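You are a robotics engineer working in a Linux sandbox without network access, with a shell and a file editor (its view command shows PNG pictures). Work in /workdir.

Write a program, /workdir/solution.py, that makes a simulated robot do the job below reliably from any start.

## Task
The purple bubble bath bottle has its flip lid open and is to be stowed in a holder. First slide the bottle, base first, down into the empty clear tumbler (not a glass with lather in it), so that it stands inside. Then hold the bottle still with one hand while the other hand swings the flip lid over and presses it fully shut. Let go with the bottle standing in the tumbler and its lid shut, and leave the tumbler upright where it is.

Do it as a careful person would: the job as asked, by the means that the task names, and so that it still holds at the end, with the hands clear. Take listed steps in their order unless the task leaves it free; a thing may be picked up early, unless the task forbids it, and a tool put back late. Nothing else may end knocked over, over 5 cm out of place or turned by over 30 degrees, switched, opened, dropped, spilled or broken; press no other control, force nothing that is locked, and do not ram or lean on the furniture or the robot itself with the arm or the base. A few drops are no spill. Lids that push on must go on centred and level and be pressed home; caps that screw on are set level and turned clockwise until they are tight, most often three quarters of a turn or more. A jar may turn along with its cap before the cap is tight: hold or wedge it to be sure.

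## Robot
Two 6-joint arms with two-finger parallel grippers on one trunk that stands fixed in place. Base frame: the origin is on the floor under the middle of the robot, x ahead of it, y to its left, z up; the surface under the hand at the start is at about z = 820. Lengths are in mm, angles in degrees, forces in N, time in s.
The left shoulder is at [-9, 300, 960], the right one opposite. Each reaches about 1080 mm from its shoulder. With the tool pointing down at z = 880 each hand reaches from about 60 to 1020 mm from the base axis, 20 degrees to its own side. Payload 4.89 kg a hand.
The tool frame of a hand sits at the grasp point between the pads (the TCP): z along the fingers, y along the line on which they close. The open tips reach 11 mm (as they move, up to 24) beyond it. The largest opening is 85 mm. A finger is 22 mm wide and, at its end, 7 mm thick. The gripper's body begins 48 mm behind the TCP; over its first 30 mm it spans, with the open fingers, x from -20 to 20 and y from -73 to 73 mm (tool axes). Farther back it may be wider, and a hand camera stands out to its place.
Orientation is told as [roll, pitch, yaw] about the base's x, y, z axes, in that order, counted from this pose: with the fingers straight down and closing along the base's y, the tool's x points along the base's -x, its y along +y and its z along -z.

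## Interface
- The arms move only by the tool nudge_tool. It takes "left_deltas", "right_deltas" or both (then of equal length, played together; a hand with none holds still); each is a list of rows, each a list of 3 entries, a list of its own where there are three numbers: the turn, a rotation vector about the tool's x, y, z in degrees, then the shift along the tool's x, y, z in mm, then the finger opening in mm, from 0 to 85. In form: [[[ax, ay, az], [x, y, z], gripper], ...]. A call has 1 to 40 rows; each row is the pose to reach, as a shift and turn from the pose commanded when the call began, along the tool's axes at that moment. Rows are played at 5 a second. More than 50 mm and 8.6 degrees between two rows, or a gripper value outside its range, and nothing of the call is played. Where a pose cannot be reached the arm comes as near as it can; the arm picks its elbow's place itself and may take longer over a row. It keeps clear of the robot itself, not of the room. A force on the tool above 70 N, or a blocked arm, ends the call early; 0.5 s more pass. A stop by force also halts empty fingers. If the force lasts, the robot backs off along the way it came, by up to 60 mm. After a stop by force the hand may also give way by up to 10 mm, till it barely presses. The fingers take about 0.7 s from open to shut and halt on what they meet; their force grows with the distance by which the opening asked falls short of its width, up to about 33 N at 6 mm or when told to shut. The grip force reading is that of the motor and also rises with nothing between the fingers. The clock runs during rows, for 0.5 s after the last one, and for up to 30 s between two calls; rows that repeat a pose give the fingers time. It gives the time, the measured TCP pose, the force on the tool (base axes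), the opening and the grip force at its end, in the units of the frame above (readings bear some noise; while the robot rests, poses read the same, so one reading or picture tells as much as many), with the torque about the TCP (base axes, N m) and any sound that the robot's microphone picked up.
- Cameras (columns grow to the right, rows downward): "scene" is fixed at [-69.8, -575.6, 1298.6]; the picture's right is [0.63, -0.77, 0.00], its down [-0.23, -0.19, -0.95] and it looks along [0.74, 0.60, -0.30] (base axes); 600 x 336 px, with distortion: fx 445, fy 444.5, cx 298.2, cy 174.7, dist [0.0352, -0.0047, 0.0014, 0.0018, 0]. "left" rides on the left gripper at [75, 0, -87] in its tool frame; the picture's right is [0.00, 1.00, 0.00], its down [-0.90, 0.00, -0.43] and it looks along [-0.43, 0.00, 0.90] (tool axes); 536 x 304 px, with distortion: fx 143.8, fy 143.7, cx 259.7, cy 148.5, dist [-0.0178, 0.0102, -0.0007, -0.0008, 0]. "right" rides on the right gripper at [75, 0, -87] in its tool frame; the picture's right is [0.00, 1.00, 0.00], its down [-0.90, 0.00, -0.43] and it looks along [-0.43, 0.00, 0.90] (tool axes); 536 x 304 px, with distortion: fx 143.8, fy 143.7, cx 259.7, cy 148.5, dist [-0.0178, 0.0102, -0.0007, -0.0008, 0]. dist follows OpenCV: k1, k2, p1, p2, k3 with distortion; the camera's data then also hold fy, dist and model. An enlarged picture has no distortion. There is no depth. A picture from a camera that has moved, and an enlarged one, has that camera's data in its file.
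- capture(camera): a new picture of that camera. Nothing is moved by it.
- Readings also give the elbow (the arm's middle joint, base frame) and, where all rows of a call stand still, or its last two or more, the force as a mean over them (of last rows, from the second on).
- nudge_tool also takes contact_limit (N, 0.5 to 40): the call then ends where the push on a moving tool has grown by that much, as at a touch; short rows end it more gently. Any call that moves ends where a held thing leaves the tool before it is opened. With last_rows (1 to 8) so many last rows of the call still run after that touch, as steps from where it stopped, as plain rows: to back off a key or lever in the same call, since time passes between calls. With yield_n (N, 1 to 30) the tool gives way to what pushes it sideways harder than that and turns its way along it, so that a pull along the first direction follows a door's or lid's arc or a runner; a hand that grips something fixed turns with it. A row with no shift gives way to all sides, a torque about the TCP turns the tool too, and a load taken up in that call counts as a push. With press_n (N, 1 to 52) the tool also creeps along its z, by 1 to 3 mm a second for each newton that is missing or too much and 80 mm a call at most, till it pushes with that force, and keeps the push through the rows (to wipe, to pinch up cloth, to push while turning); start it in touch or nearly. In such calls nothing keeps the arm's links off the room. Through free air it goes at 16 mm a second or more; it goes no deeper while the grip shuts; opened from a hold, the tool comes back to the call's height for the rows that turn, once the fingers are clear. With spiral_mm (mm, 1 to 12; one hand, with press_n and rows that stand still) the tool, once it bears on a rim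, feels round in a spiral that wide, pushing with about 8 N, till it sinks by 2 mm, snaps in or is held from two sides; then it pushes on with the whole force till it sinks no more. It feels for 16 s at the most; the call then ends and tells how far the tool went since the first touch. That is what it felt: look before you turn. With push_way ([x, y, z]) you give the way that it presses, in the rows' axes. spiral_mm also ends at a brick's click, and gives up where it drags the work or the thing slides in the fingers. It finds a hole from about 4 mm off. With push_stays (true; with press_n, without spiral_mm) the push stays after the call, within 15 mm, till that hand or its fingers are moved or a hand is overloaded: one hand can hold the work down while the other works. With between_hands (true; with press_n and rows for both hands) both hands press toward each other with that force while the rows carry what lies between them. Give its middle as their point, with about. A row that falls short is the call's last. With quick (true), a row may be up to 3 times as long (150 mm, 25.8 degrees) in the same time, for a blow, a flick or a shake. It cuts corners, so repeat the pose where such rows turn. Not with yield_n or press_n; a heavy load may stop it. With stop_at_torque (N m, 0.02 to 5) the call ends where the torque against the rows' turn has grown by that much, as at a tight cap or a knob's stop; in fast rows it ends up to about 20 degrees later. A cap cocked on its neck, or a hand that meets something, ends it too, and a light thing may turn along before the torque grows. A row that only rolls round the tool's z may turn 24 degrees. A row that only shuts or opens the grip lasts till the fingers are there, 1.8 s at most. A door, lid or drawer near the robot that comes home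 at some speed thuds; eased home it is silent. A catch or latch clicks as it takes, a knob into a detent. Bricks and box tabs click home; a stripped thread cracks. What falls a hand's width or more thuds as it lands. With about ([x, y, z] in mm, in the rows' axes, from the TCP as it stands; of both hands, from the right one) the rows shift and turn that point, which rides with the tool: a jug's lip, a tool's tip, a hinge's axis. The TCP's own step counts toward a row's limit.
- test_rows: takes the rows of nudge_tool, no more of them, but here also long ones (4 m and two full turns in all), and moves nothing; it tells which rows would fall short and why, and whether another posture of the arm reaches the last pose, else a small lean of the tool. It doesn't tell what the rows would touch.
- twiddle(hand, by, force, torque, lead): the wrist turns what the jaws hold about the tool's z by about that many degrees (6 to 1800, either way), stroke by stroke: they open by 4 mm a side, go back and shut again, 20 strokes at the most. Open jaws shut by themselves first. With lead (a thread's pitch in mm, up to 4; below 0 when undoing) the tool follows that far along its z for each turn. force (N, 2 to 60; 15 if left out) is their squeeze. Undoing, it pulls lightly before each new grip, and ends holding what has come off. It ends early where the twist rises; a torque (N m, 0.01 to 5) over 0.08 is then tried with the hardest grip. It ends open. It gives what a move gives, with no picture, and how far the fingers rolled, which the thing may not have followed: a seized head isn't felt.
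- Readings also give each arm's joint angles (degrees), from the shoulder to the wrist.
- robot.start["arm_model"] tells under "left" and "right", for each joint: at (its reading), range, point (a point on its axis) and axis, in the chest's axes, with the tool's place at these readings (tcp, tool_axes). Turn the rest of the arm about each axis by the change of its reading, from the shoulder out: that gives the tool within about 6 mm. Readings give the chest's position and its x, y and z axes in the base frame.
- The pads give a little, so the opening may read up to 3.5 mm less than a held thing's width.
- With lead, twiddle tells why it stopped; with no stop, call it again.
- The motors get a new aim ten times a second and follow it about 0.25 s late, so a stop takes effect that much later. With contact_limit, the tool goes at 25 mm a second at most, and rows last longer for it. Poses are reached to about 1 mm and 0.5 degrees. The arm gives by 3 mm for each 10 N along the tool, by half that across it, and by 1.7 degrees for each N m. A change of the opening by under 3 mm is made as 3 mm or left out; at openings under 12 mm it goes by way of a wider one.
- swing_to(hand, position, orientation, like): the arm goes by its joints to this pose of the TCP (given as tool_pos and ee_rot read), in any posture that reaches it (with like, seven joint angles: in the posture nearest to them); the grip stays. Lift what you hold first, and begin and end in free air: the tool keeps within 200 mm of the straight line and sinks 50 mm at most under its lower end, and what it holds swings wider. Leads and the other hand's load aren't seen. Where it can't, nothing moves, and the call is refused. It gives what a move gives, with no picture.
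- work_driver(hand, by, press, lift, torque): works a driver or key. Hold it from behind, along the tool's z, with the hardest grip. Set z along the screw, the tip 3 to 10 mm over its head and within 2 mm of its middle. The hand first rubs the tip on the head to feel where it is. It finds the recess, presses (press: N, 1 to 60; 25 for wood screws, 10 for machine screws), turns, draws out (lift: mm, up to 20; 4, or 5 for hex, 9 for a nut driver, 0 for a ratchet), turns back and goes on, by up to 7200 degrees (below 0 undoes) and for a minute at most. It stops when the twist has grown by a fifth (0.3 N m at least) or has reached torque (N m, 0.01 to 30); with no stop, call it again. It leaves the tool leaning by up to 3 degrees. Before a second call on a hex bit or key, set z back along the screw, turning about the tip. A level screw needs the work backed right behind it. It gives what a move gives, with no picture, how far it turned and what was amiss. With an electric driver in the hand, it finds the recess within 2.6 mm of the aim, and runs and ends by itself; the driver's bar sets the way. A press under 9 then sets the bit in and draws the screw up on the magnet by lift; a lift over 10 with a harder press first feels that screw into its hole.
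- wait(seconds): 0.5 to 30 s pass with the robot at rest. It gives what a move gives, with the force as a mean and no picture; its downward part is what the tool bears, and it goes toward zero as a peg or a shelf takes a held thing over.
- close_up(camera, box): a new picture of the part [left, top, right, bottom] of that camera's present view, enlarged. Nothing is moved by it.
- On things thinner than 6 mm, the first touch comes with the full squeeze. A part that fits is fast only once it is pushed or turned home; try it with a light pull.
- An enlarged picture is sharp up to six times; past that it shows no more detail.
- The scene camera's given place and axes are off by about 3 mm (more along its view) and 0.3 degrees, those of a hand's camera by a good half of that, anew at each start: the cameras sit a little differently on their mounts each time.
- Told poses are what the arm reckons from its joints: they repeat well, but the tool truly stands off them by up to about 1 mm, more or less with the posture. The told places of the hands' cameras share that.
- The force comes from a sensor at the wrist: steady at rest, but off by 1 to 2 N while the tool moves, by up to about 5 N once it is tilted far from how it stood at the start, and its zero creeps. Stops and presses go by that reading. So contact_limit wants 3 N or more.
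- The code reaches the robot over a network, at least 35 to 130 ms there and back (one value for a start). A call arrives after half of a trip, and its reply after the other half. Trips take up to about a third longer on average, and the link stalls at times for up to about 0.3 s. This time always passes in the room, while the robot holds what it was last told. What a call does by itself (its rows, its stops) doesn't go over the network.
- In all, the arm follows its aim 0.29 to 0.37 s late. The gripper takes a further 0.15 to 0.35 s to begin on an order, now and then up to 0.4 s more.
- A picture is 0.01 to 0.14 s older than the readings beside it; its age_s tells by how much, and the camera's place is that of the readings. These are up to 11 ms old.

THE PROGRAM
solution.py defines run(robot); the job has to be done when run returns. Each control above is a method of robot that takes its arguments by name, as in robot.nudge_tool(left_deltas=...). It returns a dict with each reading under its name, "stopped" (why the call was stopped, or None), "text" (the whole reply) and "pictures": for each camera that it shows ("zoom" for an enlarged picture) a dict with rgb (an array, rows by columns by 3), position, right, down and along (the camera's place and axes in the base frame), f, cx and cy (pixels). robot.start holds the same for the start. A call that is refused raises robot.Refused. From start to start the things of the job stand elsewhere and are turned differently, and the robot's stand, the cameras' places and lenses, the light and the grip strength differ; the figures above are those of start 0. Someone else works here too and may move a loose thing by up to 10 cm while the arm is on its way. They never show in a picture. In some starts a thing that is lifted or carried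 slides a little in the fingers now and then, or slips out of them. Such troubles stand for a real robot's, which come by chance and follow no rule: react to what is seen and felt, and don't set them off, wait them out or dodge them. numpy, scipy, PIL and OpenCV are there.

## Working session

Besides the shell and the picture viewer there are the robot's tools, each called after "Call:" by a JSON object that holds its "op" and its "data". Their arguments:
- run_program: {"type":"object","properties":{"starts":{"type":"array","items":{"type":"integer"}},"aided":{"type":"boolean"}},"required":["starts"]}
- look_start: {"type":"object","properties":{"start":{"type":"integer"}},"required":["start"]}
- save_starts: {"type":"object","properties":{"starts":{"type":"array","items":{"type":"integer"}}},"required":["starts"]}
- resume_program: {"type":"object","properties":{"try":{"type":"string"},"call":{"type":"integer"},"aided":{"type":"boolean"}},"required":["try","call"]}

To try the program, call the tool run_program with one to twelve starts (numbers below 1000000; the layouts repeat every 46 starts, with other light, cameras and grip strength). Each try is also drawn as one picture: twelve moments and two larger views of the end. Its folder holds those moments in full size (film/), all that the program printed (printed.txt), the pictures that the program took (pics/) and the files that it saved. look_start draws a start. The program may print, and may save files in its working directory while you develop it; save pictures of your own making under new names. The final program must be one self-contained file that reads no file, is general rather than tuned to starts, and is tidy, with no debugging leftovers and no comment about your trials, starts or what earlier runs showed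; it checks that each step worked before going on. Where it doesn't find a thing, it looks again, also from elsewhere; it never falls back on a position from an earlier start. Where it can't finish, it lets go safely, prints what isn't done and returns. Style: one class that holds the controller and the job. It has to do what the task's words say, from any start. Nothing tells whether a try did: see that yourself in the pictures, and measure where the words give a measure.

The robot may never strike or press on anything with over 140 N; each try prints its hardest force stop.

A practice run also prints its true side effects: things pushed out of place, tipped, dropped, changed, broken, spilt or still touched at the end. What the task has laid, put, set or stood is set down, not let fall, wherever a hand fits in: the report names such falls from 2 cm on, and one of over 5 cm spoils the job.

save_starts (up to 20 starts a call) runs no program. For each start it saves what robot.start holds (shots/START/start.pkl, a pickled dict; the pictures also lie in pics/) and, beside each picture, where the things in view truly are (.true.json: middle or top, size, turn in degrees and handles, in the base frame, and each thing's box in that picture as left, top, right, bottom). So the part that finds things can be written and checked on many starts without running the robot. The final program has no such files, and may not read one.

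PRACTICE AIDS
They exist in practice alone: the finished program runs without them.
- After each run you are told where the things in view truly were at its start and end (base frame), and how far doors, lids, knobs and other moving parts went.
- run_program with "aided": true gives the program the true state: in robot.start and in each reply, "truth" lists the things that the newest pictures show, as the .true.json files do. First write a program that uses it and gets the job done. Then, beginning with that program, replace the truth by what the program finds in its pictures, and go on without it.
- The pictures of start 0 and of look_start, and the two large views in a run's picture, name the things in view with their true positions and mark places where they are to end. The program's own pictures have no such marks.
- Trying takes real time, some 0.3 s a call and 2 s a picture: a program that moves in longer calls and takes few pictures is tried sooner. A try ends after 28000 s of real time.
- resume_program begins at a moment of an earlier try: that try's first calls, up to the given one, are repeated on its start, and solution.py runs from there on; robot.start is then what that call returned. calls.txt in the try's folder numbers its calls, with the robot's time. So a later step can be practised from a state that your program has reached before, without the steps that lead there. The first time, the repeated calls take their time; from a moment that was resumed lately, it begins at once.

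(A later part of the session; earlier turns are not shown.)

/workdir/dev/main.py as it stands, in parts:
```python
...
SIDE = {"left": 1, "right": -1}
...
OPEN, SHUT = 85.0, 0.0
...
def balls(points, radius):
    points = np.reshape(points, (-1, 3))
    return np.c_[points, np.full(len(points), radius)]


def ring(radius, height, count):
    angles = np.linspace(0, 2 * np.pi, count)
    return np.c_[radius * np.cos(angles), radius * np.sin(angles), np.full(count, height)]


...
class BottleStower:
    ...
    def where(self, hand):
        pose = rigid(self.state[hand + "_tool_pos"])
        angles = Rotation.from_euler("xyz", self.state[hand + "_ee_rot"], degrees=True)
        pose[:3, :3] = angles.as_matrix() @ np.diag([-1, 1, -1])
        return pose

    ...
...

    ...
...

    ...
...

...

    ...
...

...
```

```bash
        """Go through these poses. A stop is a setback, unless a touch is being felt for."""
        for first in range(0, len(poses), 22):
            chunk = list(poses[first:first + 22])
            origin = inv(self.where(hand))
            stopped = self.nudge(hand, [origin @ pose for pose in chunk + chunk[-1:]], **options)
            if stopped and "contact_limit" in options:
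                return True
            if stopped:
                raise RuntimeError(f"the {hand} arm was stopped: {stopped}")
            if norm(self.where(hand)[:3, 3] - chunk[-1][:3, 3]) > 20:
                raise RuntimeError(f"the {hand} arm fell short of its aim")
        return False

    def fingers(self, hand, opening):
        if self.opening[hand] != opening:
            self.opening[hand] = opening
            self.nudge(hand, [np.eye(4)] * 5)

    @staticmethod
    def line(start, goal, step):
        shift, turn = goal[:3, 3] - start[:3, 3], turn_of(inv(start) @ goal)
        count = int(max(norm(shift) / step, norm(turn) * 5 / step)) + 1
        return [rigid(share * shift) @ start @ rigid(turn=share * turn) for share in np.arange(1, count + 1) / count]

    def slide(self, hand, goal, step=20, **options):
        return self.play(hand, self.line(self.where(hand), goal, step), **options)

    def arc(self, hand, start, goal, step):
        """Poses on a way that swings about the arm's base, which keeps an upright load upright."""
        base = self.base(hand)
        wrists = [pose @ rigid(-TOOL * UP) for pose in (start, goal)]
        swings = [heading(wrist[:3, 3] - base) for wrist in wrists]
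        first, last = [inv(rigid(base, swing * UP)) @ wrist for swing, wrist in zip(swings, wrists)]
        shift, turn = last[:3, 3] - first[:3, 3], turn_of(inv(first) @ last)
        dense = [rigid(base, np.interp(share, (0, 1), swings) * UP) @ rigid(share * shift) @ first
                 @ rigid(turn=share * turn) @ rigid(TOOL * UP) for share in np.linspace(0, 1, 9)]
        return [pose for a, b in zip(dense, dense[1:]) for pose in self.line(a, b, step)]

    def room(self, hand, poses, opening, things, load=None):
        """The least distance from the arm and its load to the counter, the clutter and these things."""
        least = np.inf
        for pose in poses:
            arm = self.arm_solid(hand, pose, opening)
            if arm is None:
                return -np.inf
            least = min(least, (arm[:, 2] - arm[:, 3]).min() - COUNTER + 15)
            if load is not None:
                arm = np.vstack([arm, placed(pose, load)])
            if len(things):
                least = min(least, distance(arm, np.vstack(things)))
            if self.clutter is not None:
                least = min(least, (self.clutter.query(arm[:, :3], distance_upper_bound=130)[0] - arm[:, 3]).min())
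        return least

    def loose_things(self):
        things = [] if self.rim is None else [self.tumbler_solid()]
        return things if self.bottle is None or self.holder else things + [self.bottle_solid(self.bottle)]

    def route(self, hand, goal):
        """A free way to the goal: straight on if it can be, else over the top; None if there is none."""
        start, carrying = self.where(hand), hand == self.holder
        load = self.bottle_solid(inv(self.grip)) if carrying else None
        things = self.loose_things() + [self.arm_now(OTHER[hand]) + (0, 0, 0, 10)]
        opening, step = min(self.gap(hand), OPEN), 22 if carrying else 34
        ends = [self.room(hand, [pose], opening, things, load) for pose in (start, goal)]
        needed = min([35] + [end - 3 for end in ends if np.isfinite(end)])
        stops = [[start, goal]]
        for level in (1080, 1140, 1200, 1270):
            above = [rigid(max(0, level - pose[2, 3]) * UP) @ pose for pose in (start, goal)]
            stops.append([start, *above, goal])
        if not carrying:
            stops += [way[:2] + [self.station(hand, SURVEY[0])] + way[2:] for way in stops[1:]]
        best, widest = None, min(needed, 8)
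        for way in stops:
            legs = [(a, b) for a, b in zip(way, way[1:]) if not np.allclose(a, b)]
            poses = [pose for a, b in legs for pose in self.arc(hand, a, b, step)] or [goal]
            room = self.room(hand, poses[1:] or poses, opening, things, load)
            if room >= needed:
                return poses
            if room > widest:
                best, widest = poses, room
        return best

    def travel(self, hand, goal):
        poses = self.route(hand, goal)
        if poses is None:
            raise RuntimeError(f"the {hand} arm has no free way")
        self.play(hand, self.thinned(poses, 30 if hand == self.holder else 45))

    @staticmethod
    def thinned(poses, step):
        """The same way in as few rows as this step allows."""
        kept = poses[:1]
        for pose, following in zip(poses[1:], poses[2:]):
            change = inv(kept[-1]) @ following
            if norm(change[:3, 3]) > step or norm(turn_of(change)) > step / 6:
                kept.append(pose)
        return kept + poses[-1:]

    @staticmethod
    def station(hand, spot):
        return pointing((spot[0], SIDE[hand] * spot[1], spot[2]), 0, spot[3])

    def park(self, hand):
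        goal = self.station(hand, PARK)
        if norm(self.where(hand)[:3, 3] - goal[:3, 3]) > 20:
            self.travel(hand, goal)

    # ------------------------------------------------------------------ pictures

    def prepared(self, view, camera):
        """A picture with its log colours and purpleness, and the arms that may block its sight."""
        rgb = cv2.GaussianBlur(view["rgb"].astype(np.float32), (0, 0), 0.6 if "dist" in view else 1.0)
        red, green, blue = rgb.transpose(2, 0, 1)
        purple = np.clip((np.minimum(1.4 * red, blue) - green) / (np.maximum(blue, green) + 10) / 0.3, 0, 1)
        arms = np.vstack([self.arm_solid(hand, self.where(hand), min(self.gap(hand), OPEN), strict=False)
                          for hand in SIDE])
        view = {key: np.asarray(value) for key, value in view.items()}
        arms = arms[norm(arms[:, :3] - view["position"], axis=1) > arms[:, 3] + 28]
        return dict(view, camera=camera, arms=arms, tone=np.dstack([np.log(rgb + 12), purple]))

    def picture(self, camera):
        return self.prepared(self.robot.capture(camera=camera)["pictures"][camera], camera)

    def close_ups(self, solid, cameras=CAMERAS):
        """Enlarged pictures of this solid from those cameras that have it in sight."""
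        views = []
        for camera in cameras:
            lens = dict(self.lenses[camera])
            if camera in SIDE:
                change = self.where(camera) @ inv(self.lens_poses[camera])
                lens.update({axis: change[:3, :3] @ lens[axis] for axis in ("right", "down", "along")},
                            position=placed(change, lens["position"]))
            size = np.array(lens["rgb"].shape[1::-1])
            pixels = self.project(lens, solid[:, :3])
            pixels = pixels[((pixels > 0) & (pixels < size)).all(1)]
            if len(pixels) < len(solid) / 4:
                continue
            half = np.maximum(0.6 * np.ptp(pixels, axis=0) + 6, 28)
            middle = (pixels.min(0) + pixels.max(0)) / 2
            box = np.r_[np.maximum(middle - half, 0), np.minimum(middle + half, size)].astype(int).tolist()
            views.append(self.prepared(self.robot.close_up(camera=camera, box=box)["pictures"]["zoom"], camera))
        return views

    @staticmethod
    def project(view, points):
        offset = points - view["position"]
        depth = np.maximum(offset @ view["along"], 1e-3)
        x, y = offset @ view["right"] / depth, offset @ view["down"] / depth
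        if "dist" in view:
            k1, k2, p1, p2 = view["dist"][:4]
            x, y = np.clip(x, -4, 4), np.clip(y, -4, 4)
            r2 = np.minimum(x * x + y * y, 5)
            gain = 1 + k1 * r2 + k2 * r2 * r2
            x, y = (x * gain + 2 * p1 * x * y + p2 * (r2 + 2 * x * x),
                    y * gain + 2 * p2 * x * y + p1 * (r2 + 2 * y * y))
        pixels = np.stack([view["cx"] + view["f"] * x, view["cy"] + view.get("fy", view["f"]) * y], -1)
        return np.clip(pixels, -999, 1999).astype(np.float32)

    @staticmethod
    def rays(view, pixels):
        matrix = np.array([[view["f"], 0, view["cx"]], [0, view["fy"], view["cy"]], [0, 0, 1]])
        flat = cv2.undistortPoints(pixels.reshape(-1, 1, 2).astype(float), matrix, view["dist"]).reshape(pixels.shape)
        return flat[..., :1] * view["right"] + flat[..., 1:] * view["down"] + view["along"]

    def sample(self, view, points, outside=np.nan):
        return cv2.remap(view["tone"], self.project(view, points), None, cv2.INTER_LINEAR,
                         borderMode=cv2.BORDER_CONSTANT, borderValue=(outside,) * 4)

    @staticmethod
    def unblocked(eye, points, solid):
        """Which points the eye sees past this solid."""
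        sight, centres = unit(points - eye), solid[:, :3] - eye
        along = np.clip(sight @ centres.T, 0, norm(points - eye, axis=1)[:, None])
        return ((centres ** 2).sum(1) - 2 * along * (sight @ centres.T) + along ** 2 > solid[:, 3] ** 2).all(1)

    def clearest(self, views, solid, count):
        """The views that show the most of this solid."""
        def worth(view):
            pixels = self.project(view, solid[:, :3])
            shown = ((pixels > 0) & (pixels < view["rgb"].shape[1::-1])).all(1)
            shown &= self.unblocked(view["position"], solid[:, :3], view["arms"])
            return shown.mean() ** 2 * view["f"] / norm(solid[:, :3].mean(0) - view["position"])
        return sorted(views, key=worth)[-count:]

    # ------------------------------------------------------------------ fitting shapes to pictures

    def part_seen(self, eye, points, lid_angle, beyond=150):
        """The part of the bottle that the eye meets first on its way through each point (bottle's frame)."""
        march = points[:, None] + unit(points - eye)[:, None] * np.arange(-180, beyond, 1.5)[:, None]
        cell = np.clip(np.rint(march + (40, 25, 1)).astype(int), 0, np.array(self.parts.shape) - 1)
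        part = self.parts[cell[..., 0], cell[..., 1], cell[..., 2]]
        x, y, z = placed(inv(self.lid_frame(lid_angle)), march).transpose(2, 0, 1)
        part[(x * x + y * y < CAP_RADIUS ** 2) & (z > LID_UNDER) & (z < LID_TOP)] = LID
        return part[np.arange(len(part)), (part > NOTHING).argmax(1)]

    def bottle_edges(self, eye, bottle, lid_angle, lid_only=False):
        """Points on the edges that the bottle shows to this eye, the way across each, and its kind."""
        eye = placed(inv(bottle), eye)
        curves = [(placed(self.lid_frame(lid_angle), ring(CAP_RADIUS, level, 25)), LID)
                  for level in (LID_UNDER, LID_TOP)] + ([] if lid_only else self.curves)
        points = np.vstack([(curve[1:] + curve[:-1]) / 2 for curve, _ in curves])
        across = np.cross(np.vstack([np.diff(curve, axis=0) for curve, _ in curves]), points - eye)
        owner = np.concatenate([np.full(len(curve) - 1, part) for curve, part in curves])
        if not lid_only:
            slope = (self.normals * (self.surface - eye)).sum(-1)
            horizon = np.nonzero(slope[:, 1:] * slope[:, :-1] < 0)
            points, across = np.vstack([points, self.surface[horizon]]), np.vstack([across, self.normals[horizon]])
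            owner = np.r_[owner, np.full(len(horizon[0]), PURPLE)]
        sight = unit(points - eye)
        across = unit(across - sight * (across * sight).sum(1, keepdims=True))
        before, after = (self.part_seen(eye, points + side * across, lid_angle) for side in (-1.5, 1.5))
        low, high = np.minimum(before, after), np.maximum(before, after)
        facing = (unit(points * (1, 2.6, 0)) * sight).sum(1) < -0.15
        keep = (low != high) & np.select([owner == PURPLE, owner == LABEL],
                                         [low == NOTHING, (low == PURPLE) & (high == LABEL) & facing], high == owner)
        across[after == PURPLE] *= -1
        kind = np.where((before == PURPLE) | (after == PURPLE), PURPLE_EDGE, PLAIN_EDGE)
        return placed(bottle, points[keep]), across[keep] @ bottle[:3, :3].T, kind[keep]

    def rim_edges(self, eye, rim, bottle):
        outward = ring(1, 0, 61)[1:]
        points = rim[:3] + rim[3] * outward
        across = unit(np.cross(np.cross(UP, outward), points - eye))
        keep = np.ones(len(points), bool)
        if bottle is not None:
            local = inv(bottle)
            keep = self.part_seen(placed(local, eye), placed(local, points), self.lid_angle) == NOTHING
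        return points[keep], across[keep], np.full(keep.sum(), DARK_LINE)

    def edge_evidence(self, view, points, across, kind, offsets):
        """How clearly the picture shows an edge of the right kind at each offset from each point."""
        profile = self.sample(view, points[:, None] + across[:, None] * offsets[:, None])
        seen = np.isfinite(profile).all((1, 2)) & self.unblocked(view["position"], points, view["arms"])
        profile, reach = np.nan_to_num(profile), offsets[-1] - 5
        pixel = norm(points.mean(0) - view["position"]) / view["f"]
        width = max(0.5, reach / 12, 0.7 * pixel) / (offsets[1] - offsets[0])
        step = ndimage.gaussian_filter1d(profile, width, axis=1, order=1, mode="nearest") * width * 2.5
        grey = profile[..., :3].mean(-1)
        dip = np.subtract(*(ndimage.gaussian_filter1d(grey, width * k, axis=1, mode="nearest") for k in (3, 1)))
        purple = ndimage.uniform_filter1d(profile[..., 3], 10, axis=1, mode="nearest")
        inner, outer = np.roll(purple, 7, 1), np.roll(purple, -7, 1)
        strength = np.choose(kind[:, None], [
            np.sqrt((step[..., :3] ** 2).mean(-1)) * (1 - np.maximum(inner, outer)) / 0.12,
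            (step[..., 1] - 0.4 * step[..., 3]) * (0.4 + 0.6 * inner) * (1 - outer) / 0.2,
            (dip - 0.3 * abs(step[..., 1])) / 0.03])
        peak = (strength >= np.roll(strength, 1, 1)) & (strength > np.maximum(np.roll(strength, -1, 1), 0))
        return (peak & seen[:, None] & (abs(offsets) <= reach)) * strength ** 2 / (1 + strength ** 2), seen

    def align(self, views, bottle=None, play=(1,) * 6, rim=None, rim_play=(20, 20, 0.5, 0.2), reaches=(14, 8, 5, 3)):
        """Fit the bottle's pose and the tumbler's rim (x, y, z, radius) to the edges in these views.

        play tells how far each may be off, in mm and degrees. Each camera may be a little off too.
        Returns both, the share of their edges that was found, and the views with their cameras put right.
        """
        target = rim[:3] if bottle is None else bottle[:3, 3]
        slack = [(2 + 0.003 * norm(view["position"] - target)) * (1 if view["camera"] in SIDE else 2) for view in views]
        stiffness = np.r_[play[:3], np.radians(play[3:]), rim_play, np.repeat(slack, 3)] ** -2.0
        total = np.zeros(len(stiffness))
        fit = {"bottle": bottle, "rim": rim, "views": views, "bottle_match": 0.0, "rim_match": 0.0}
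        for reach in reaches:
            offsets, rows = np.arange(-reach - 5, reach + 5.01, 0.4), []
            middle = None if bottle is None else placed(fit["bottle"], (0, 0, GRIP_HEIGHT))
            for index, view in enumerate(fit["views"]):
                edges = [] if bottle is None else [self.bottle_edges(view["position"], fit["bottle"], self.lid_angle)]
                edges += [] if rim is None else [self.rim_edges(view["position"], fit["rim"], fit["bottle"])]
                points, across, kind = map(np.concatenate, zip(*edges))
                if not len(points):
                    continue
                slopes, on_rim = np.zeros((len(points), len(total))), kind == DARK_LINE
                if bottle is not None:
                    slopes[~on_rim, :6] = np.c_[across, np.cross(points - middle, across)][~on_rim]
                if rim is not None:
                    slopes[on_rim, 6:10] = np.c_[across, (across * unit(points - fit["rim"][:3])).sum(1)][on_rim]
                slopes[:, 10 + 3 * index:13 + 3 * index] = -across
                rows.append((slopes, kind, *self.edge_evidence(view, points, across, kind, offsets)))
            if not rows:
                break
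            slopes, kind, evidence, seen = map(np.concatenate, zip(*rows))
            trust = np.where(kind == PLAIN_EDGE, 0.2 if reach > 6 else 0.6, 1)[:, None] * evidence ** 2
            change = np.zeros(len(total))
            for blur in reach * np.geomspace(0.6, 0.22, 10):
                near = trust * np.exp(-0.5 * ((offsets - (slopes @ change)[:, None]) / blur) ** 2)
                mass = near.sum(1) + 1e-9
                weight = mass / (mass + 0.3) / (blur ** 2 + 1) / 2
                change = np.linalg.solve(slopes.T @ (slopes * weight[:, None]) + np.diag(stiffness),
                                         slopes.T @ (weight * (near @ offsets) / mass) - stiffness * total)
            total += change
            if bottle is not None:
                fit["bottle"] = rigid(middle + change[:3], np.degrees(change[3:6])) @ rigid(-middle) @ fit["bottle"]
            if rim is not None:
                fit["rim"] = rim + total[6:10]
            fit["views"] = [dict(view, position=view["position"] + shift)
                            for view, shift in zip(views, total[10:].reshape(-1, 3))]
            found = (evidence * (abs(offsets - (slopes @ change)[:, None]) < 1.3)).max(1)
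            for name, own in (("bottle_match", kind != DARK_LINE), ("rim_match", kind == DARK_LINE)):
                fit[name] = found[own].sum() / (seen[own].sum() + 20)
        return fit

    def best_fit(self, views, guesses, play, **options):
        """Try each guess at the bottle's pose roughly, then finish the one that matches best."""
        if len(guesses) > 1:
            fits = [self.align(views, guess, play, reaches=(20, 11, 6)) for guess in guesses]
            guesses = [max(fits, key=lambda fit: fit["bottle_match"])["bottle"]]
        return self.align(views, guesses[0], play, **options)

    def measure_lid(self, fit):
        """The lid's angle at which its outline matches the pictures best."""
        angles, offsets, scores = np.arange(0, 151, 5.0), np.arange(-7, 7.01, 0.4), []
        for angle in angles:
            found, count = 0.0, 10
            for view in fit["views"]:
                edges = self.bottle_edges(view["position"], fit["bottle"], angle, lid_only=True)
                if len(edges[0]):
                    evidence, seen = self.edge_evidence(view, *edges, offsets)
                    found += (evidence * np.exp(-0.5 * (offsets / 1.3) ** 2)).max(1).sum()
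                    count += seen.sum()
            scores.append(found / count)
        self.lid_scores = scores
        return angles[np.argmax(scores)]

    # ------------------------------------------------------------------ finding things

    @staticmethod
    def level_grid(height, step):
        x, y = np.meshgrid(np.arange(150, 1200, step), np.arange(-800, 900, step))
        return np.stack([x, y, np.full(x.shape, height)], -1).astype(float)

    @staticmethod
    def peaks(grid, maps, count, near=None):
        """The places where the best third of these maps agrees most."""
        score = np.sort(maps, 0)[-max(2, len(maps) // 3):].mean(0)
        if near is not None:
            score[norm(grid[..., :2] - near[:2], axis=-1) > 160] = -1
        places = []
        for _ in range(count):
            places.append(grid[np.unravel_index(score.argmax(), score.shape)])
            score[norm(grid - places[-1], axis=-1) < 50] = -1
        return places

    def rim_places(self, views, count, near=None):
        """Places where a thin dark ring of the tumbler's size lies at the height of its rim."""
        step, maps = 3, []
        grid = self.level_grid(RIM_HEIGHT, step)

        def shifted(image, way):
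            matrix = np.float32([[1, 0, way[0] / step], [0, 1, way[1] / step]])
            return cv2.warpAffine(image, matrix, image.shape[::-1], borderMode=cv2.BORDER_REPLICATE)

        for view in views:
            grey, votes = self.sample(view, grid)[..., :3].mean(-1), 0
            for way in ring(1, 0, 25)[:12]:
                dark = np.minimum(shifted(grey, 7 * way), shifted(grey, -7 * way)) - grey
                dark = np.nan_to_num(np.clip(dark / 0.08, 0, 1))
                votes = votes + shifted(dark, RIM_RADIUS * way) + shifted(dark, -RIM_RADIUS * way)
            maps.append(cv2.dilate(votes, np.ones((3, 3))))
        return self.peaks(grid, maps, count, near)

    def purple_places(self, views, height, count):
        """Places where a purple patch as large as the bottle's shoulder lies at this height."""
        grid = self.level_grid(height, 5)
        patches = [self.sample(view, grid, 0)[..., 3] for view in views]
        maps = [cv2.GaussianBlur(patch, (0, 0), 3.2) - cv2.GaussianBlur(patch, (0, 0), 9) for patch in patches]
        return self.peaks(grid, maps, count)

    def find_tumbler(self, views):
        """Of the rings in sight, take the one that has the tumbler's height and width."""
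        fits = []
        for place in self.rim_places(views, 3):
            shown = self.clearest(views, balls(ring(RIM_RADIUS, 0, 12) + place, 0), 8)
            fit = self.align(shown, rim=np.r_[place, RIM_RADIUS], rim_play=(20, 20, 15, 4))
            if abs(fit["rim"][2] - RIM_HEIGHT) < 7 and abs(fit["rim"][3] - RIM_RADIUS) < 2.5:
                fits.append(self.align(shown, rim=np.r_[fit["rim"][:2], RIM_HEIGHT, RIM_RADIUS], reaches=(6, 4)))
        best = max(fits, key=lambda fit: fit["rim_match"], default=None)
        if best is None or best["rim_match"] < MATCHED:
            raise RuntimeError("the tumbler is not in sight")
        self.rim = best["rim"]

    def bottle_guesses(self, views):
        """Sets of poses that the bottle may have: standing, in the tumbler, or lying on a broad face."""
        for place in self.purple_places(views, COUNTER + 132, 2):
            if norm(place[:2] - self.rim[:2]) > 50:
                yield [rigid((*place[:2], COUNTER), yaw * UP) for yaw in range(0, 360, 45)], (25, 25, 1, 0.3, 0.3, 30)
        yield [rigid((*self.rim[:2], SEATED), yaw * UP) for yaw in range(0, 360, 45)], (5, 5, 15, 4, 4, 30)
        for place in self.purple_places(views, COUNTER + 30, 3):
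            lying = [rigid((*place[:2], COUNTER + 21), yaw * UP) @ rigid(turn=(face, 0, 0)) @ rigid(-128 * UP)
                     for yaw in range(0, 360, 30) for face in (90, -90)]
            yield lying, (25, 25, 5, 4, 4, 25)

    def find_bottle(self, views):
        fits = []
        for guesses, play in self.bottle_guesses(views):
            shown = self.clearest(views, np.vstack([self.bottle_solid(guess)[::8] for guess in guesses]), 5)
            fits.append(self.best_fit(shown, guesses, play))
            if fits[-1]["bottle_match"] > 1.5 * MATCHED:
                break
        best = max(fits, key=lambda fit: fit["bottle_match"])
        if best["bottle_match"] < MATCHED:
            raise RuntimeError("the bottle is not in sight")
        self.bottle = best["bottle"]
        return best

    def depth_points(self, view, others):
        """Points above the counter, found by trying level after level for each pixel of this view."""
        levels = np.r_[0, np.arange(COUNTER - 24, COUNTER + 290, 8)]
        own = view["tone"][:int(0.62 * len(view["tone"])), :, :3]
        size = own.shape[1::-1]
        pixels = np.stack(np.meshgrid(*map(np.arange, size)), -1)
        rays = self.rays(view, pixels[::4, ::4])
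        rays /= np.minimum(rays[..., 2:], -0.05)

        def mean(image):
            return cv2.blur(image, (7, 7))

        def summed(image):
            return cv2.transform(image, np.ones((1, 3), np.float32))

        own_mean = mean(own)
        own_spread = summed(mean(own * own) - own_mean ** 2)
        colours, scores = [np.ascontiguousarray(other["tone"][..., :3]) for other in others], []
        for level in levels:
            points, alike = view["position"] + rays * (level - view["position"][2]), []
            for other, colour in zip(others, colours):
                lookup = cv2.warpAffine(self.project(other, points), np.float32([[4, 0, 0], [0, 4, 0]]), size,
                                        borderMode=cv2.BORDER_REPLICATE)
                seen = cv2.remap(colour, lookup, None, cv2.INTER_LINEAR, borderMode=cv2.BORDER_REPLICATE)
                seen_mean = mean(seen)
                spread = summed(mean(seen * seen) - seen_mean ** 2 + 0.05 * (seen_mean - own_mean) ** 2)
                alike.append(2 * summed(mean(own * seen) - own_mean * seen_mean) / (own_spread + spread + 0.002))
            scores.append(np.sort(alike, 0)[-3:].mean(0))
        scores = np.array(scores)
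        best, height = scores.max(0), levels[scores.argmax(0)]
        rival = np.where(abs(levels[:, None, None] - height) > 35, scores, -1).max(0)
        sure = (best > 0.65) & (best > rival + 0.12) & (height > COUNTER + 25) & (height < levels[-1])
        if not sure.any():
            return np.zeros((0, 3))
        rays = self.rays(view, pixels[sure])
        return view["position"] + rays * ((height[sure] - view["position"][2]) / rays[:, 2])[:, None]

    def map_clutter(self, views):
        """Everything else that stands on the counter, as columns under the points that three views agree on."""
        views, clouds = [view for view in views if view["camera"] in SIDE], []
        for view in views:
            apart = [norm(other["position"] - view["position"]) for other in views]
            unlike = [gap + 400 * norm(other["along"] - view["along"]) + 1e4 * (gap < 50)
                      for gap, other in zip(apart, views)]
            clouds.append(self.depth_points(view, [views[index] for index in np.argsort(unlike)[:5]]))
        points = np.vstack(clouds)
        votes = sum(cKDTree(cloud).query(points, distance_upper_bound=10)[0] < 10 for cloud in clouds if len(cloud))
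        points = points[votes >= 3]
        points = points[cKDTree(self.bottle_solid(self.bottle)[:, :3]).query(points)[0] > 24]
        points = points[(norm(points[:, :2] - self.rim[:2], axis=1) > 60) | (points[:, 2] > RIM_HEIGHT + 25)]
        cells, counts = np.unique(np.rint(points / 8), axis=0, return_counts=True)
        tops = cells[counts >= 4] * 8
        columns = np.unique(np.vstack([tops - depth * UP for depth in range(0, 290, 8)]), axis=0)
        self.clutter = cKDTree(columns[columns[:, 2] > COUNTER])

    def survey(self, attempt):
        """Look over the counter from many places, from somewhat different ones at each attempt."""
        views = [self.picture(camera) for camera in CAMERAS]
        hands = sorted(SIDE, key=lambda hand: abs(self.where(hand)[1, 3]))
        for hand in hands:
            self.fingers(hand, SHUT)
        for spot in SURVEY:
            for hand in hands:
                self.travel(hand, self.station(hand, np.add(spot, (0, 0, -25 * (attempt % 2), -5 * (attempt % 3)))))
                views.append(self.picture(hand))
        for hand in hands:
            self.park(hand)
        views.append(self.picture("scene"))
        self.find_tumbler(views)
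        self.find_bottle(views)
        self.map_clutter(views)

    def watch(self, hand, target, coming):
        """Put the free hand where its camera sees the target from beside the other hand's coming poses."""
        worker = OTHER[hand]
        busy = [self.arm_solid(worker, pose, OPEN, strict=False) for pose in coming] + [self.arm_now(worker)]
        straight, options = heading(target - self.base(hand)), []
        marks = target + np.outer((-80, 0, 80), UP)
        for veer, dip, away in product(range(-45, 46, 15), (25, 38, 52), (270, 340, 430, 540)):
            pose = pointing((0, 0, 0), straight + veer, dip + 4)
            eye = target - away * pointing((0, 0, 0), straight + veer, dip)[:3, 2]
            pose[:3, 3] = eye - pose[:3, :3] @ LENS_IN_TOOL
            room = self.room(hand, [pose], SHUT, busy + self.loose_things())
            if room > 30:
                sights = eye + (marks - eye)[:, None] * np.linspace(0.1, 0.85, 25)[:, None]
                clear = (self.clutter.query(sights)[0].min(1) > 6) & self.unblocked(eye, marks, busy[-2][:, :4])
                square = abs(np.sin(np.radians(straight + veer - heading(coming[-1][:3, 2]))))
                options.append((4 * (1 - square) + 4 * (1 - clear.mean()) + away / 200 + dip / 30 + abs(veer) / 50
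                                + max(0, 70 - room) / 25, len(options), pose))
        for _, _, pose in sorted(options)[:8]:
            if self.route(hand, pose):
                return self.travel(hand, pose)
        raise RuntimeError(f"the {hand} hand has no place to look from")

    # ------------------------------------------------------------------ planning

    @staticmethod
    def tightness(room):
        """What it costs to have only so much room."""
        return np.inf if room < 0 else (max(0, 35 - room) / 12) ** 2

    def awkwardness(self, hand, pose):
        """What it costs to point the fingers aside from where the arm reaches."""
        reach = unit((pose[:3, 3] - self.base(hand))[:2])
        return 3 * (norm(pose[:2, 2]) - pose[:2, 2] @ reach)

    def in_tumbler(self):
        return norm(self.bottle[:2, 3] - self.rim[:2]) < 20 and self.bottle[2, 3] < RIM_HEIGHT - 25

    def lid_path(self, bottle, tool):
        """Poses at which shut fingers, turned like this tool, just touch the lid on its way over."""
        hand = placed(tool, self.hand_solid(SHUT) - (0, 0, 18, 0))
        backs, path = np.arange(34.0, 3, -1), []
        for angle in np.r_[np.arange(self.lid_angle + 22, 22, -11), 16]:
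            lid = bottle @ self.lid_frame(angle)
            x, y, z = (hand[:, :3] @ lid[:3, :3] + (0, -8, LID_TOP)).T
            z = z + backs[:, None]
            apart = np.hypot(np.maximum(np.hypot(x, y + 1) - CAP_RADIUS - 1, 0), z - np.clip(z, LID_UNDER, LID_TOP))
            touching = (apart < hand[:, 3]).any(1)
            if touching[0]:
                return None
            tip = placed(lid, (0, -8, LID_TOP + backs[touching.argmax()] + 1))
            path.append(rigid(tip - 18 * tool[:3, 2]) @ tool)
        return path

    def plan_closing(self, hand, bottle, holding_arm):
        """The cheapest way for this hand to swing the lid over: its cost and its poses."""
        straight, best = heading(bottle[:3, 3] - self.base(hand)), (np.inf, None)
        options = sorted(((90 - dip) / 30 + abs(veer) / 50 + abs(roll) / 90, dip, veer, roll)
                         for dip, veer, roll in product((90, 72, 55, 40, 28), (0, -25, 25, -50, 50), (0, -90, 90)))
        for cost, dip, veer, roll in options:
            if cost >= best[0]:
                break
            tool = pointing((0, 0, 0), straight + veer, dip, roll)
            if self.arm_solid(hand, rigid(placed(bottle, HINGE + 100 * UP)) @ tool, SHUT) is None:
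                continue
            path = self.lid_path(bottle, tool)
            if path is None:
                continue
            path.insert(0, rigid(70 * UP) @ path[0])
            if self.room(hand, self.line(*path[:2], 20), SHUT, [self.bottle_solid(bottle)]) < 3:
                continue
            checked = path[:1] + path[1::3] + [rigid(shift * UP) @ path[-1] for shift in (-12, 60)]
            cost += self.tightness(self.room(hand, checked, SHUT, [holding_arm - (0, 0, 0, 4)]) - 8)
            best = min(best, (cost, path), key=lambda option: option[0])
        return best

    def plan_stowing(self, hand, grip):
        """The cheapest pose for the bottle in the tumbler, given this grip: its cost and that pose."""
        options = []
        for yaw in range(0, 360, 12):
            bottle = rigid((*self.rim[:2], SEATED), yaw * UP)
            tool = bottle @ grip
            poses = [rigid(rise * UP) @ tool for rise in (120, 60, 0)] + [tool @ rigid(-95 * UP)]
            options.append((self.awkwardness(hand, tool) + self.tightness(self.room(hand, poses, OPEN, [])), yaw, bottle))
        best = (np.inf, None)
        for cost, _, bottle in sorted(options):
            if cost >= min(best[0], 25):
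                break
            arm = self.arm_solid(hand, bottle @ grip, 55)
            cost += min(self.plan_closing(OTHER[hand], bottle, arm)[0], 12)
            best = min(best, (cost, bottle), key=lambda option: option[0])
        return best

    def plan_grip(self):
        """The hand, and its pose in the bottle's frame, with which the rest of the job goes best."""
        options, stowed = [], self.in_tumbler()
        for hand, bearing, dip in product(SIDE, range(0, 360, 90), (35, 22, 46)):
            grip = pointing(GRIP_HEIGHT * UP, bearing, dip) @ rigid(-5 * UP)
            tool = self.bottle @ grip
            approach = [tool @ rigid(-back * UP) for back in (90, 60, 30, 0)]
            poses = approach + [self.standoff(tool)] + ([] if stowed else [rigid(110 * UP) @ tool])
            if distance(np.vstack([placed(pose, self.hand_solid(OPEN)) for pose in approach]),
                        self.bottle_solid(self.bottle)) > 2:
                cost = self.tightness(self.room(hand, poses, OPEN, [] if stowed else [self.tumbler_solid()]))
                cost += self.awkwardness(hand, tool) + abs(dip - 35) / 12 + 4 * (bearing % 180 > 0)
                options.append((cost, len(options), hand, grip))
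        best = (np.inf, None, None)
        for cost, _, hand, grip in sorted(options):
            if cost >= best[0]:
                break
            if stowed:
                cost += self.plan_closing(OTHER[hand], self.bottle, self.arm_solid(hand, self.bottle @ grip, 55))[0]
            else:
                cost += self.plan_stowing(hand, grip)[0]
            best = min(best, (cost, hand, grip), key=lambda option: option[0])
        self.plan_cost = best[0]
        if best[1] is None:
            raise RuntimeError("there is no room to take hold of the bottle")
        return best[1:]

    @staticmethod
    def standoff(tool):
        """Where the hand waits above and behind a grip."""
        return rigid(90 * UP * (1 + tool[2, 2] ** 3)) @ tool @ rigid(-110 * UP)

    # ------------------------------------------------------------------ the job

    def check_bottle(self):
        """Look at the bottle again and take its pose from what is seen."""
        standing = self.bottle[2, 2] > 0.99 and not self.in_tumbler()
        views = self.close_ups(self.bottle_solid(self.bottle))
        fit = self.align(views, self.bottle, (10, 10, 1, 0.3, 0.3, 12) if standing else (8, 8, 8, 4, 4, 12))
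        if fit["bottle_match"] < MATCHED:
            raise RuntimeError("the bottle is not where it was")
        self.bottle = fit["bottle"]
        return fit

    def check_held(self, with_rim=False):
        """Make sure that the bottle is in the hand, and measure how it sits there."""
        if self.gap(self.holder) < 25:
            self.holder = self.bottle = None
            raise RuntimeError("the bottle is not in the hand")
        solid = np.vstack([self.bottle_solid(self.bottle)] + [self.tumbler_solid()] * with_rim)
        views, play = self.close_ups(solid), (8, 8, 12, 5, 5, 4)
        pivot = self.where(self.holder)
        guesses = [self.bottle @ rigid(-slid * UP) for slid in (0, 22, 44)]
        fit = self.best_fit(views, guesses, play, rim=self.rim if with_rim else None)
        if fit["bottle_match"] < 1.4 * MATCHED:
            guesses = [pivot @ rigid(turn=(0, swung, 0)) @ inv(pivot) @ guess
                       for guess in guesses for swung in (-24, -12, 0, 12, 24)]
            fit = self.best_fit(views, guesses, play, rim=self.rim if with_rim else None)
        if fit["bottle_match"] < MATCHED:
            raise RuntimeError("the bottle cannot be made out in the hand")
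        self.bottle, self.grip = fit["bottle"], inv(fit["bottle"]) @ pivot
        return fit

    def take_hold(self):
        """Close a hand on the bottle, looking again on the way in."""
        hand, grip = self.plan_grip()
        tool = self.bottle @ grip
        self.travel(hand, self.standoff(tool))
        self.fingers(hand, OPEN)
        self.watch(OTHER[hand], placed(self.bottle, 110 * UP), [rigid(110 * UP) @ tool, tool @ rigid(-85 * UP), tool])
        for back in (85, 0):
            self.check_bottle()
            if norm((self.bottle @ grip - tool)[:3, 3]) > 15:
                raise RuntimeError("the bottle has been moved")
            tool = self.bottle @ grip
            self.slide(hand, tool @ rigid(-back * UP), 15)
        self.check_bottle()
        if norm((self.bottle @ grip - tool)[:3, 3]) > 8:
            raise RuntimeError("the bottle is not between the fingers")
        self.fingers(hand, SHUT)
        self.holder, self.grip = hand, inv(self.bottle) @ self.where(hand)
        width = 2 * norm(self.section(GRIP_HEIGHT)[:2] * grip[:2, 1])
        if abs(self.gap(hand) - width) > 6:
            raise RuntimeError("the fingers did not close squarely on the bottle")

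    def pick_up(self):
        self.picked_at = placed(self.bottle, 90 * UP)[:2]
        self.slide(self.holder, rigid(110 * UP) @ self.where(self.holder), 14)
        self.check_held()

    def refind_tumbler(self):
        """Search around the tumbler's last place, as someone may have moved it."""
        views, fits = [self.picture(camera) for camera in CAMERAS], []
        for place in self.rim_places(views, 3, near=self.rim):
            shown = self.close_ups(balls(ring(RIM_RADIUS + 10, 0, 12) + place, 0))
            fits.append(self.align(shown, rim=np.r_[place, RIM_RADIUS]))
        best = max(fits, key=lambda fit: fit["rim_match"])
        if best["rim_match"] < MATCHED:
            raise RuntimeError("the tumbler is not where it was")
        self.rim = best["rim"]

    def go_over_tumbler(self):
        """Carry the bottle upright to a place well above the tumbler, with the other hand watching."""
        hand, target = self.holder, self.plan_stowing(self.holder, self.grip)[1]
        if target is None:
            raise RuntimeError("there is no room to stow the bottle with this grip")
        above = rigid((RIM_HEIGHT + 55 - SEATED) * UP) @ target @ self.grip
        self.park(OTHER[hand])
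        self.travel(hand, above)
        self.watch(OTHER[hand], self.rim[:3] + 70 * UP, [target @ self.grip, above])

    def line_up(self):
        """Bring the bottle's base to rest just over the middle of the rim."""
        self.go_over_tumbler()
        for _ in range(8):
            fit = self.check_held(with_rim=True)
            if fit["rim_match"] < MATCHED or norm(fit["rim"][:2] - self.rim[:2]) > 12:
                self.slide(self.holder, rigid(max(0, RIM_HEIGHT + 55 - self.bottle[2, 3]) * UP) @ self.where(self.holder))
                self.refind_tumbler()
                self.go_over_tumbler()
                continue
            self.rim = fit["rim"]
            goal = rigid(self.rim[:3] + 14 * UP, heading(self.bottle[:3, 0]) * UP)
            error = inv(goal) @ self.bottle
            if norm(error[:3, 3] * (1, 0.6, 0.2)) < 1.2 and norm(turn_of(error)) < 1.2:
                return
            self.slide(self.holder, goal @ self.grip, 10)
        raise RuntimeError("the bottle does not come to rest over the tumbler")

    def lower(self, depth, force):
        """Feel straight down with the holding hand; True if it touched."""
        return self.slide(self.holder, rigid(-depth * UP) @ self.where(self.holder), 5, contact_limit=force)

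    def seat(self):
        """Rock the bottle a little under a light push until it sinks no further."""
        for _ in range(4):
            height, in_tool = self.bottle[2, 3], inv(self.grip)
            steps = [rigid(turn=angle * in_tool[:3, 0]) for angle in (1.5, 3, 1.5, 0, -1.5, -3, -1.5, 0) * 2 + (0, 0)]
            self.nudge(self.holder, steps, press_n=20, push_way=(-self.where(self.holder)[2, :3]).tolist(),
                       about=placed(in_tool, 8 * UP).tolist())
            if self.bottle[2, 3] > height - 0.7:
                break

    def insert(self):
        """Slide the bottle base first into the tumbler until that carries it."""
        for _ in range(3):
            self.line_up()
            touched = self.lower(self.bottle[2, 3] - COUNTER - 5, 6)
            fit = self.check_held(with_rim=True)
            if touched and self.in_tumbler() and fit["rim_match"] > 0.6 * MATCHED:
                self.rim = fit["rim"]
                self.seat()
                return
            self.slide(self.holder, rigid((RIM_HEIGHT + 45 - self.bottle[2, 3]) * UP) @ self.where(self.holder), 10)
        raise RuntimeError("the bottle does not go into the tumbler")

    def shut_lid(self):
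        """Swing the lid over with the free hand and press it home while the other hand holds the bottle."""
        hand = OTHER[self.holder]
        for force in (15, 22, 28):
            self.lid_angle = self.measure_lid(self.check_held())
            if self.lid_angle <= 5 and force > 15:
                return
            path = self.plan_closing(hand, self.bottle, self.arm_solid(self.holder, self.where(self.holder), 55, False))[1]
            if path is None:
                raise RuntimeError("there is no room to swing the lid with this grip")
            lookout = self.where(hand)
            self.travel(hand, path[0])
            self.check_held()
            path = self.lid_path(self.bottle, rigid(turn=turn_of(path[0]))) or path[1:]
            self.slide(hand, path[0], 12)
            self.play(hand, path[1:])
            self.slide(hand, rigid(-25 * self.bottle[:3, 2]) @ self.where(hand), 3, contact_limit=5)
            self.nudge(hand, [np.eye(4)] * 10, press_n=force,
                       push_way=(-self.bottle[:3, 2] @ self.where(hand)[:3, :3]).tolist())
            self.slide(hand, rigid(60 * UP) @ self.where(hand))
            self.lid_angle = 0.0
            self.travel(hand, lookout)
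        raise RuntimeError("the lid does not stay shut")

    def let_go(self):
        hand, self.holder = self.holder, None
        self.fingers(hand, OPEN)
        self.slide(hand, self.where(hand) @ rigid(-95 * UP), 15)

    def set_down(self):
        """Stand the bottle back on the counter where it was taken."""
        spot = rigid((*self.picked_at, COUNTER + 110), heading(self.bottle[:3, 0]) * UP)
        self.travel(self.holder, spot @ self.grip)
        self.lower(125, 5)

    def clear_hands(self):
        """After a setback: put the bottle down safely, let go, and take both arms back up."""
        if self.holder and self.gap(self.holder) < 25:
            self.holder = self.bottle = None
        if self.holder:
            self.park(OTHER[self.holder])
            if not self.in_tumbler() and self.bottle[2, 3] > COUNTER + 8:
                self.set_down()
            self.let_go()
        for hand in sorted(SIDE, key=lambda hand: -self.where(hand)[2, 3]):
            pose = self.where(hand)
            if self.bottle is not None and norm(pose[:2, 3] - self.bottle[:2, 3]) < 40 and self.gap(hand) > 70:
                self.slide(hand, pose @ rigid(-95 * UP), 15)
            self.park(hand)

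    def attempt(self, number):
        self.survey(number)
        self.take_hold()
        if not self.in_tumbler():
            self.pick_up()
            self.insert()
        self.shut_lid()
        self.let_go()
        self.lid_angle = self.measure_lid(self.check_bottle())
        if self.lid_angle > 5 or not self.in_tumbler():
            raise RuntimeError("the bottle does not stand shut in the tumbler")
        self.clear_hands()

    def run(self):
        for number in range(6):
            try:
                if number:
                    self.clear_hands()
                self.attempt(number)
                print("Done: the bottle stands in the tumbler with its lid shut.")
                return
            except (RuntimeError, self.robot.Refused) as trouble:
                print(f"Setback: {trouble}.")
        print("Not done.")


def run(robot):
    BottleStower(robot).run()
E
cat > dev/off.py <<'E'
import sys; sys.path.insert(0,'/workdir/dev')
import pickle,time,numpy as np
from main import *
class Fake:
    class Refused(Exception): pass
    def __init__(s,start): s.start=dict(start)
    def capture(s,camera): return {'pictures':{camera:s.start['pictures'][camera]}}
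def setpose(c,h,T,gap=None):
    c.state=dict(c.state); c.state[h+'_tool_pos']=T[:3,3]; c.state[h+'_ee_rot']=Rotation.from_matrix(T[:3,:3]@np.diag([-1,1,-1])).as_euler('xyz',degrees=True)
    if gap is not None: c.state[h+'_finger_gap']=gap
def load(run):
    st=int(run.split('start')[1]); c=BottleStower(Fake(pickle.load(open(f'/workdir/shots/{st%46}/start.pkl','rb'))))
    V,T=pickle.load(open(f'/workdir/runs/{run}/out.pkl','rb'))[:2]; out=[]
    for v in V:
        if 'tool' in v:
            M=np.eye(4); M[:3,3],M[:3,:3]=v['tool']; setpose(c,v['cam'],M,0 if run[:3]=='014' else 85)
        out.append(c.prepared({k:x for k,x in v.items() if k!='tool'},v['cam']))
    return c,out,T
if __name__=='__main__':
    for run in sys.argv[1:]:
        c,V,T=load(run); t=time.time(); al=c.align; log=[]
        def spy(*a,**k):
            f=al(*a,**k); log.append(f); return f
        c.align=spy
        c.find_tumbler(V); t1=time.time()-t
        print(run,'T',(c.rim[:2]-T['spare tumbler']['centre'][:2]).round(1),[(f['rim'].round().astype(int).tolist(),round(float(f['rim_match']),2)) for f in log],round(t1,1)); log.clear()
        f=c.find_bottle(V); b=T['bubble bath bottle']
        print('   B',(c.bottle[:2,3]-b['centre'][:2]).round(1),round(wrapped(heading(c.bottle[:3,0])-b['yaw']),1),[round(float(f['bottle_match']),2) for f in log],round(time.time()-t-t1,1),'lid',c.measure_lid(f),np.round(c.lid_scores[::2],2).tolist())
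E
cd dev && python off.py 013_start{4,10,12,16,18,31} 014_start{2,3,16,19}
```

```text
013_start4 T [-2.1 -3.2] [([388, -423, 912, 38], 0.55), ([388, -423, 911, 38], 0.55), ([345, 70, 919, 37], 0.17), ([859, -150, 913, 44], 0.16)] 0.9
   B [-1.7 -5.2] 4.3 [0.31, 0.21, 0.32, 0.43, 0.43, 0.26, 0.27, 0.31, 0.44] 1.5 lid 110.0 [0.19, 0.09, 0.09, 0.19, 0.11, 0.13, 0.18, 0.23, 0.31, 0.36, 0.41, 0.45, 0.44, 0.34, 0.25, 0.2]
013_start10 T [-5.  -0.2] [([841, -53, 906, 39], 0.45), ([838, -52, 911, 38], 0.43), ([991, 77, 914, 38], 0.19), ([988, 76, 911, 38], 0.17), ([529, 277, 917, 37], 0.13), ([531, 279, 912, 38], 0.13)] 0.8
   B [ 0.1 -0.5] 3.6 [0.22, 0.18, 0.21, 0.23, 0.21, 0.23, 0.36, 0.36, 0.39] 1.6 lid 110.0 [0.22, 0.11, 0.15, 0.16, 0.12, 0.09, 0.1, 0.11, 0.12, 0.19, 0.22, 0.41, 0.32, 0.23, 0.19, 0.22]
013_start12 T [-3.1 -1.8] [([364, 18, 912, 39], 0.6), ([363, 19, 912, 38], 0.57), ([776, -531, 909, 38], 0.29), ([776, -530, 911, 38], 0.31), ([639, 556, 912, 36], 0.17), ([641, 558, 911, 38], 0.14)] 0.8
   B [-1.4 -1.4] 1.5 [0.3, 0.43, 0.42, 0.2, 0.22, 0.25, 0.26, 0.21, 0.42] 1.6 lid 110.0 [0.26, 0.17, 0.17, 0.2, 0.15, 0.18, 0.2, 0.29, 0.31, 0.38, 0.39, 0.49, 0.34, 0.3, 0.27, 0.22]
013_start16 T [-0.6 -3.3] [([486, 196, 915, 38], 0.74), ([487, 196, 912, 38], 0.74), ([781, -532, 905, 38], 0.34), ([778, -528, 911, 38], 0.33), ([640, 548, 918, 40], 0.24), ([636, 549, 912, 38], 0.2)] 0.8
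   B [ 0.5 -1. ] 1.2 [0.22, 0.39, 0.47, 0.46, 0.21, 0.3, 0.4, 0.39, 0.48] 1.7 lid 110.0 [0.21, 0.12, 0.07, 0.09, 0.12, 0.1, 0.11, 0.11, 0.15, 0.21, 0.34, 0.46, 0.31, 0.25, 0.16, 0.13]
013_start18 T [-2.  -0.8] [([551, 428, 909, 39], 0.62), ([550, 427, 912, 39], 0.62), ([776, -482, 908, 37], 0.3), ([773, -482, 911, 38], 0.27), ([639, 602, 918, 39], 0.19), ([639, 605, 912, 38], 0.16)] 0.8
   B [2.5 1.6] 0.2 [0.38, 0.35, 0.18, 0.26, 0.3, 0.3, 0.19, 0.41, 0.4] 1.6 lid 110.0 [0.18, 0.11, 0.09, 0.07, 0.1, 0.09, 0.09, 0.11, 0.17, 0.23, 0.3, 0.43, 0.27, 0.18, 0.14, 0.1]
013_start31 T [-1.7  0.1] [([689, 14, 908, 39], 0.63), ([687, 14, 911, 38], 0.64), ([869, -167, 904, 46], 0.24), ([883, 293, 911, 42], 0.18)] 0.8
   B [1.6 5.3] 0.8 [0.36, 0.34, 0.25, 0.22, 0.44, 0.44, 0.44, 0.22, 0.46] 1.6 lid 0.0 [0.27, 0.15, 0.15, 0.1, 0.12, 0.13, 0.17, 0.16, 0.23, 0.26, 0.18, 0.23, 0.25, 0.19, 0.18, 0.1]
014_start2 T [-1.3 -1.7] [([507, -225, 908, 38], 0.6), ([507, -225, 911, 38], 0.6), ([907, -64, 919, 39], 0.21), ([949, -254, 910, 39], 0.17), ([951, -255, 911, 38], 0.15)] 0.8
   B [ 3.1 -0.2] 4.7 [0.42, 0.42, 0.2, 0.32, 0.32, 0.34, 0.19, 0.4, 0.41] 1.7 lid 110.0 [0.14, 0.11, 0.07, 0.1, 0.1, 0.11, 0.14, 0.13, 0.17, 0.27, 0.3, 0.42, 0.24, 0.22, 0.15, 0.11]
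014_start3 T [-3.9 -3. ] [([510, -128, 909, 39], 0.54), ([509, -128, 911, 38], 0.55), ([1109, 95, 910, 38], 0.1), ([1106, 98, 911, 38], 0.1), ([908, -67, 922, 39], 0.18)] 0.7
   B [ 1.9 -2.6] -2.7 [0.27, 0.27, 0.21, 0.15, 0.41, 0.4, 0.4, 0.15, 0.41] 1.7 lid 115.0 [0.25, 0.13, 0.1, 0.11, 0.12, 0.09, 0.17, 0.21, 0.28, 0.34, 0.32, 0.42, 0.42, 0.34, 0.25, 0.2]
014_start16 T [ 0.1 -3.5] [([487, 195, 916, 38], 0.75), ([488, 195, 912, 39], 0.74), ([782, -531, 908, 38], 0.33), ([781, -529, 911, 38], 0.34), ([645, 554, 916, 39], 0.24), ([643, 555, 912, 38], 0.17)] 0.7
   B [ 1.6 -1.5] -0.0 [0.21, 0.43, 0.45, 0.45, 0.18, 0.3, 0.38, 0.39, 0.46] 1.6 lid 110.0 [0.23, 0.11, 0.07, 0.08, 0.12, 0.1, 0.1, 0.12, 0.15, 0.22, 0.31, 0.46, 0.24, 0.26, 0.16, 0.14]
014_start19 T [-4.9 -0.4] [([762, 0, 911, 39], 0.68), ([762, 0, 912, 38], 0.68), ([917, 146, 911, 36], 0.05), ([920, 148, 911, 38], 0.04), ([630, 354, 907, 37], 0.16), ([630, 355, 911, 38], 0.14)] 0.8
   B [-1.9 -1.6] 0.6 [0.17, 0.33, 0.32, 0.19, 0.16, 0.46, 0.47, 0.16, 0.48] 1.7 lid 110.0 [0.27, 0.12, 0.08, 0.06, 0.07, 0.07, 0.08, 0.11, 0.16, 0.25, 0.28, 0.48, 0.28, 0.19, 0.12, 0.11]
```

```bash
cd /workdir && cat dev/main.py > solution.py && cat >> solution.py <<'E'

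def run(robot):
    c=BottleStower(robot); ims=[]
    for h in SIDE: c.fingers(h,SHUT)
    for h in ('right','left'): c.park(h)
    for h,spot,tg in (('right',(520,420,1200,88),(780,-530,880)),('right',(660,480,1150,100),(780,-530,880)),('right',(660,480,1150,100),(786,-391,870)),('left',(330,250,1200,90),(488,199,880)),('left',(400,220,1150,100),(488,199,880))):
        c.travel(h,c.station(h,spot)); print(c.where(h)[:3,3])
        ims+=[cv2.resize(v['rgb'],(536,306)) for v in c.close_ups(balls(np.vstack([ring(45,z,12) for z in(-55,40)])+tg,0),[h])]
    ims.append(cv2.resize(c.picture('right')['rgb'],(536,306)))
    cv2.imwrite('m.png',(255*(np.vstack([np.hstack(ims[:3]),np.hstack(ims[3:6])])[:,:,::-1]/255.)**.7).astype(np.uint8))
E
```

```text
(no output)
```

Call:
{"op": "run_program", "data": {"starts": [16], "aided": true}}

```text
start 16: the program crashed; ended at 19 s after 10 calls; force stops 0; side effects: none; picture: runs/015_start16/film.png
truly, at the start (base frame, mm): bubble bath bottle middle [471.0, 633.0, 908.0], turned 97.0 degrees; spare tumbler middle [488.0, 199.0, 866.0], turned -170.0 degrees; bubble bath bottle flip lid middle [442.0, 629.0, 1014.0], turned to 110.0 degrees (shut 0.0, open 150.0); lid middle [430.0, 731.0, 964.0], turned -90.0 degrees; deodorant can middle [430.0, 731.0, 897.0], turned -90.0 degrees; wall cabinet mirror door middle [41.0, 937.0, 1429.0], turned to 0.0 degrees (shut 0.0, open 105.0)
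truly, at the end (base frame, mm): bubble bath bottle middle [471.0, 633.0, 908.0], turned 97.0 degrees; spare tumbler middle [488.0, 199.0, 866.0], turned -170.0 degrees; bubble bath bottle flip lid middle [442.0, 629.0, 1014.0], turned to 110.0 degrees (shut 0.0, open 150.0); microfibre cloth middle [634.0, -427.0, 827.0], its own corners [[567.0, -348.0, 821.0], [565.0, -361.0, 823.0], [561.0, -359.0, 827.0], [572.0, -351.0, 831.0]], 27% lying open; glass middle [784.0, -533.0, 862.0], turned -90.0 degrees; glass middle [786.0, -391.0, 857.0], turned -80.0 degrees; foam soap pump middle [939.0, -524.0, 980.0], slid to -0.0 (shut 0.0, open 15.0); socket lid middle [916.0, -634.0, 995.0], turned to -0.0 degrees (shut 0.0, open 100.0); notice card middle [577.0, -620.0, 820.0], turned -90.0 degrees; foam soap bottle middle [937.0, -528.0, 884.0], turned -134.0 degrees; shower gel cap middle [1044.0, -436.0, 1014.0], turned -178.0 degrees; white lid middle [685.0, 445.0, 1030.0], turned -60.0 degrees
truly, parts that move: bubble bath bottle flip lid turns from 0 (shut) to 150 (open) degrees: 110 at the start, 110 to 110 on the way, 110 at the end; wall cabinet mirror door turns from 0 (shut) to 105 (open) degrees: 0 at the start, 0 to 0 on the way, 0 at the end; socket lid turns from 0 (shut) to 100 (open) degrees: -0 at the start, -0 to -0 on the way, -0 at the end; foam soap pump slides from 0 (shut) to 15 (open) mm: -0 at the start, -0 to -0 on the way, -0 at the end
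[ 521.1 -421.2 1200.3]
Traceback (most recent call last):
  File "solution.py", line 1052, in run
    c.travel(h,c.station(h,spot)); print(c.where(h)[:3,3])
    ~~~~~~~~^^^^^^^^^^^^^^^^^^^^^
  File "solution.py", line 333, in travel
    self.play(hand, self.thinned(poses, 30 if hand == self.holder else 45))
    ~~~~~~~~~^^^^^^^^^^^^^^^^^^^^^^^^^^^^^^^^^^^^^^^^^^^^^^^^^^^^^^^^^^^^^^
  File "solution.py", line 254, in play
    raise RuntimeError(f"the {hand} arm was stopped: {stopped}")
RuntimeError: the right arm was stopped: stopped in row 6 (right hand): the arm was blocked; the commanded pose is now the measured one
```

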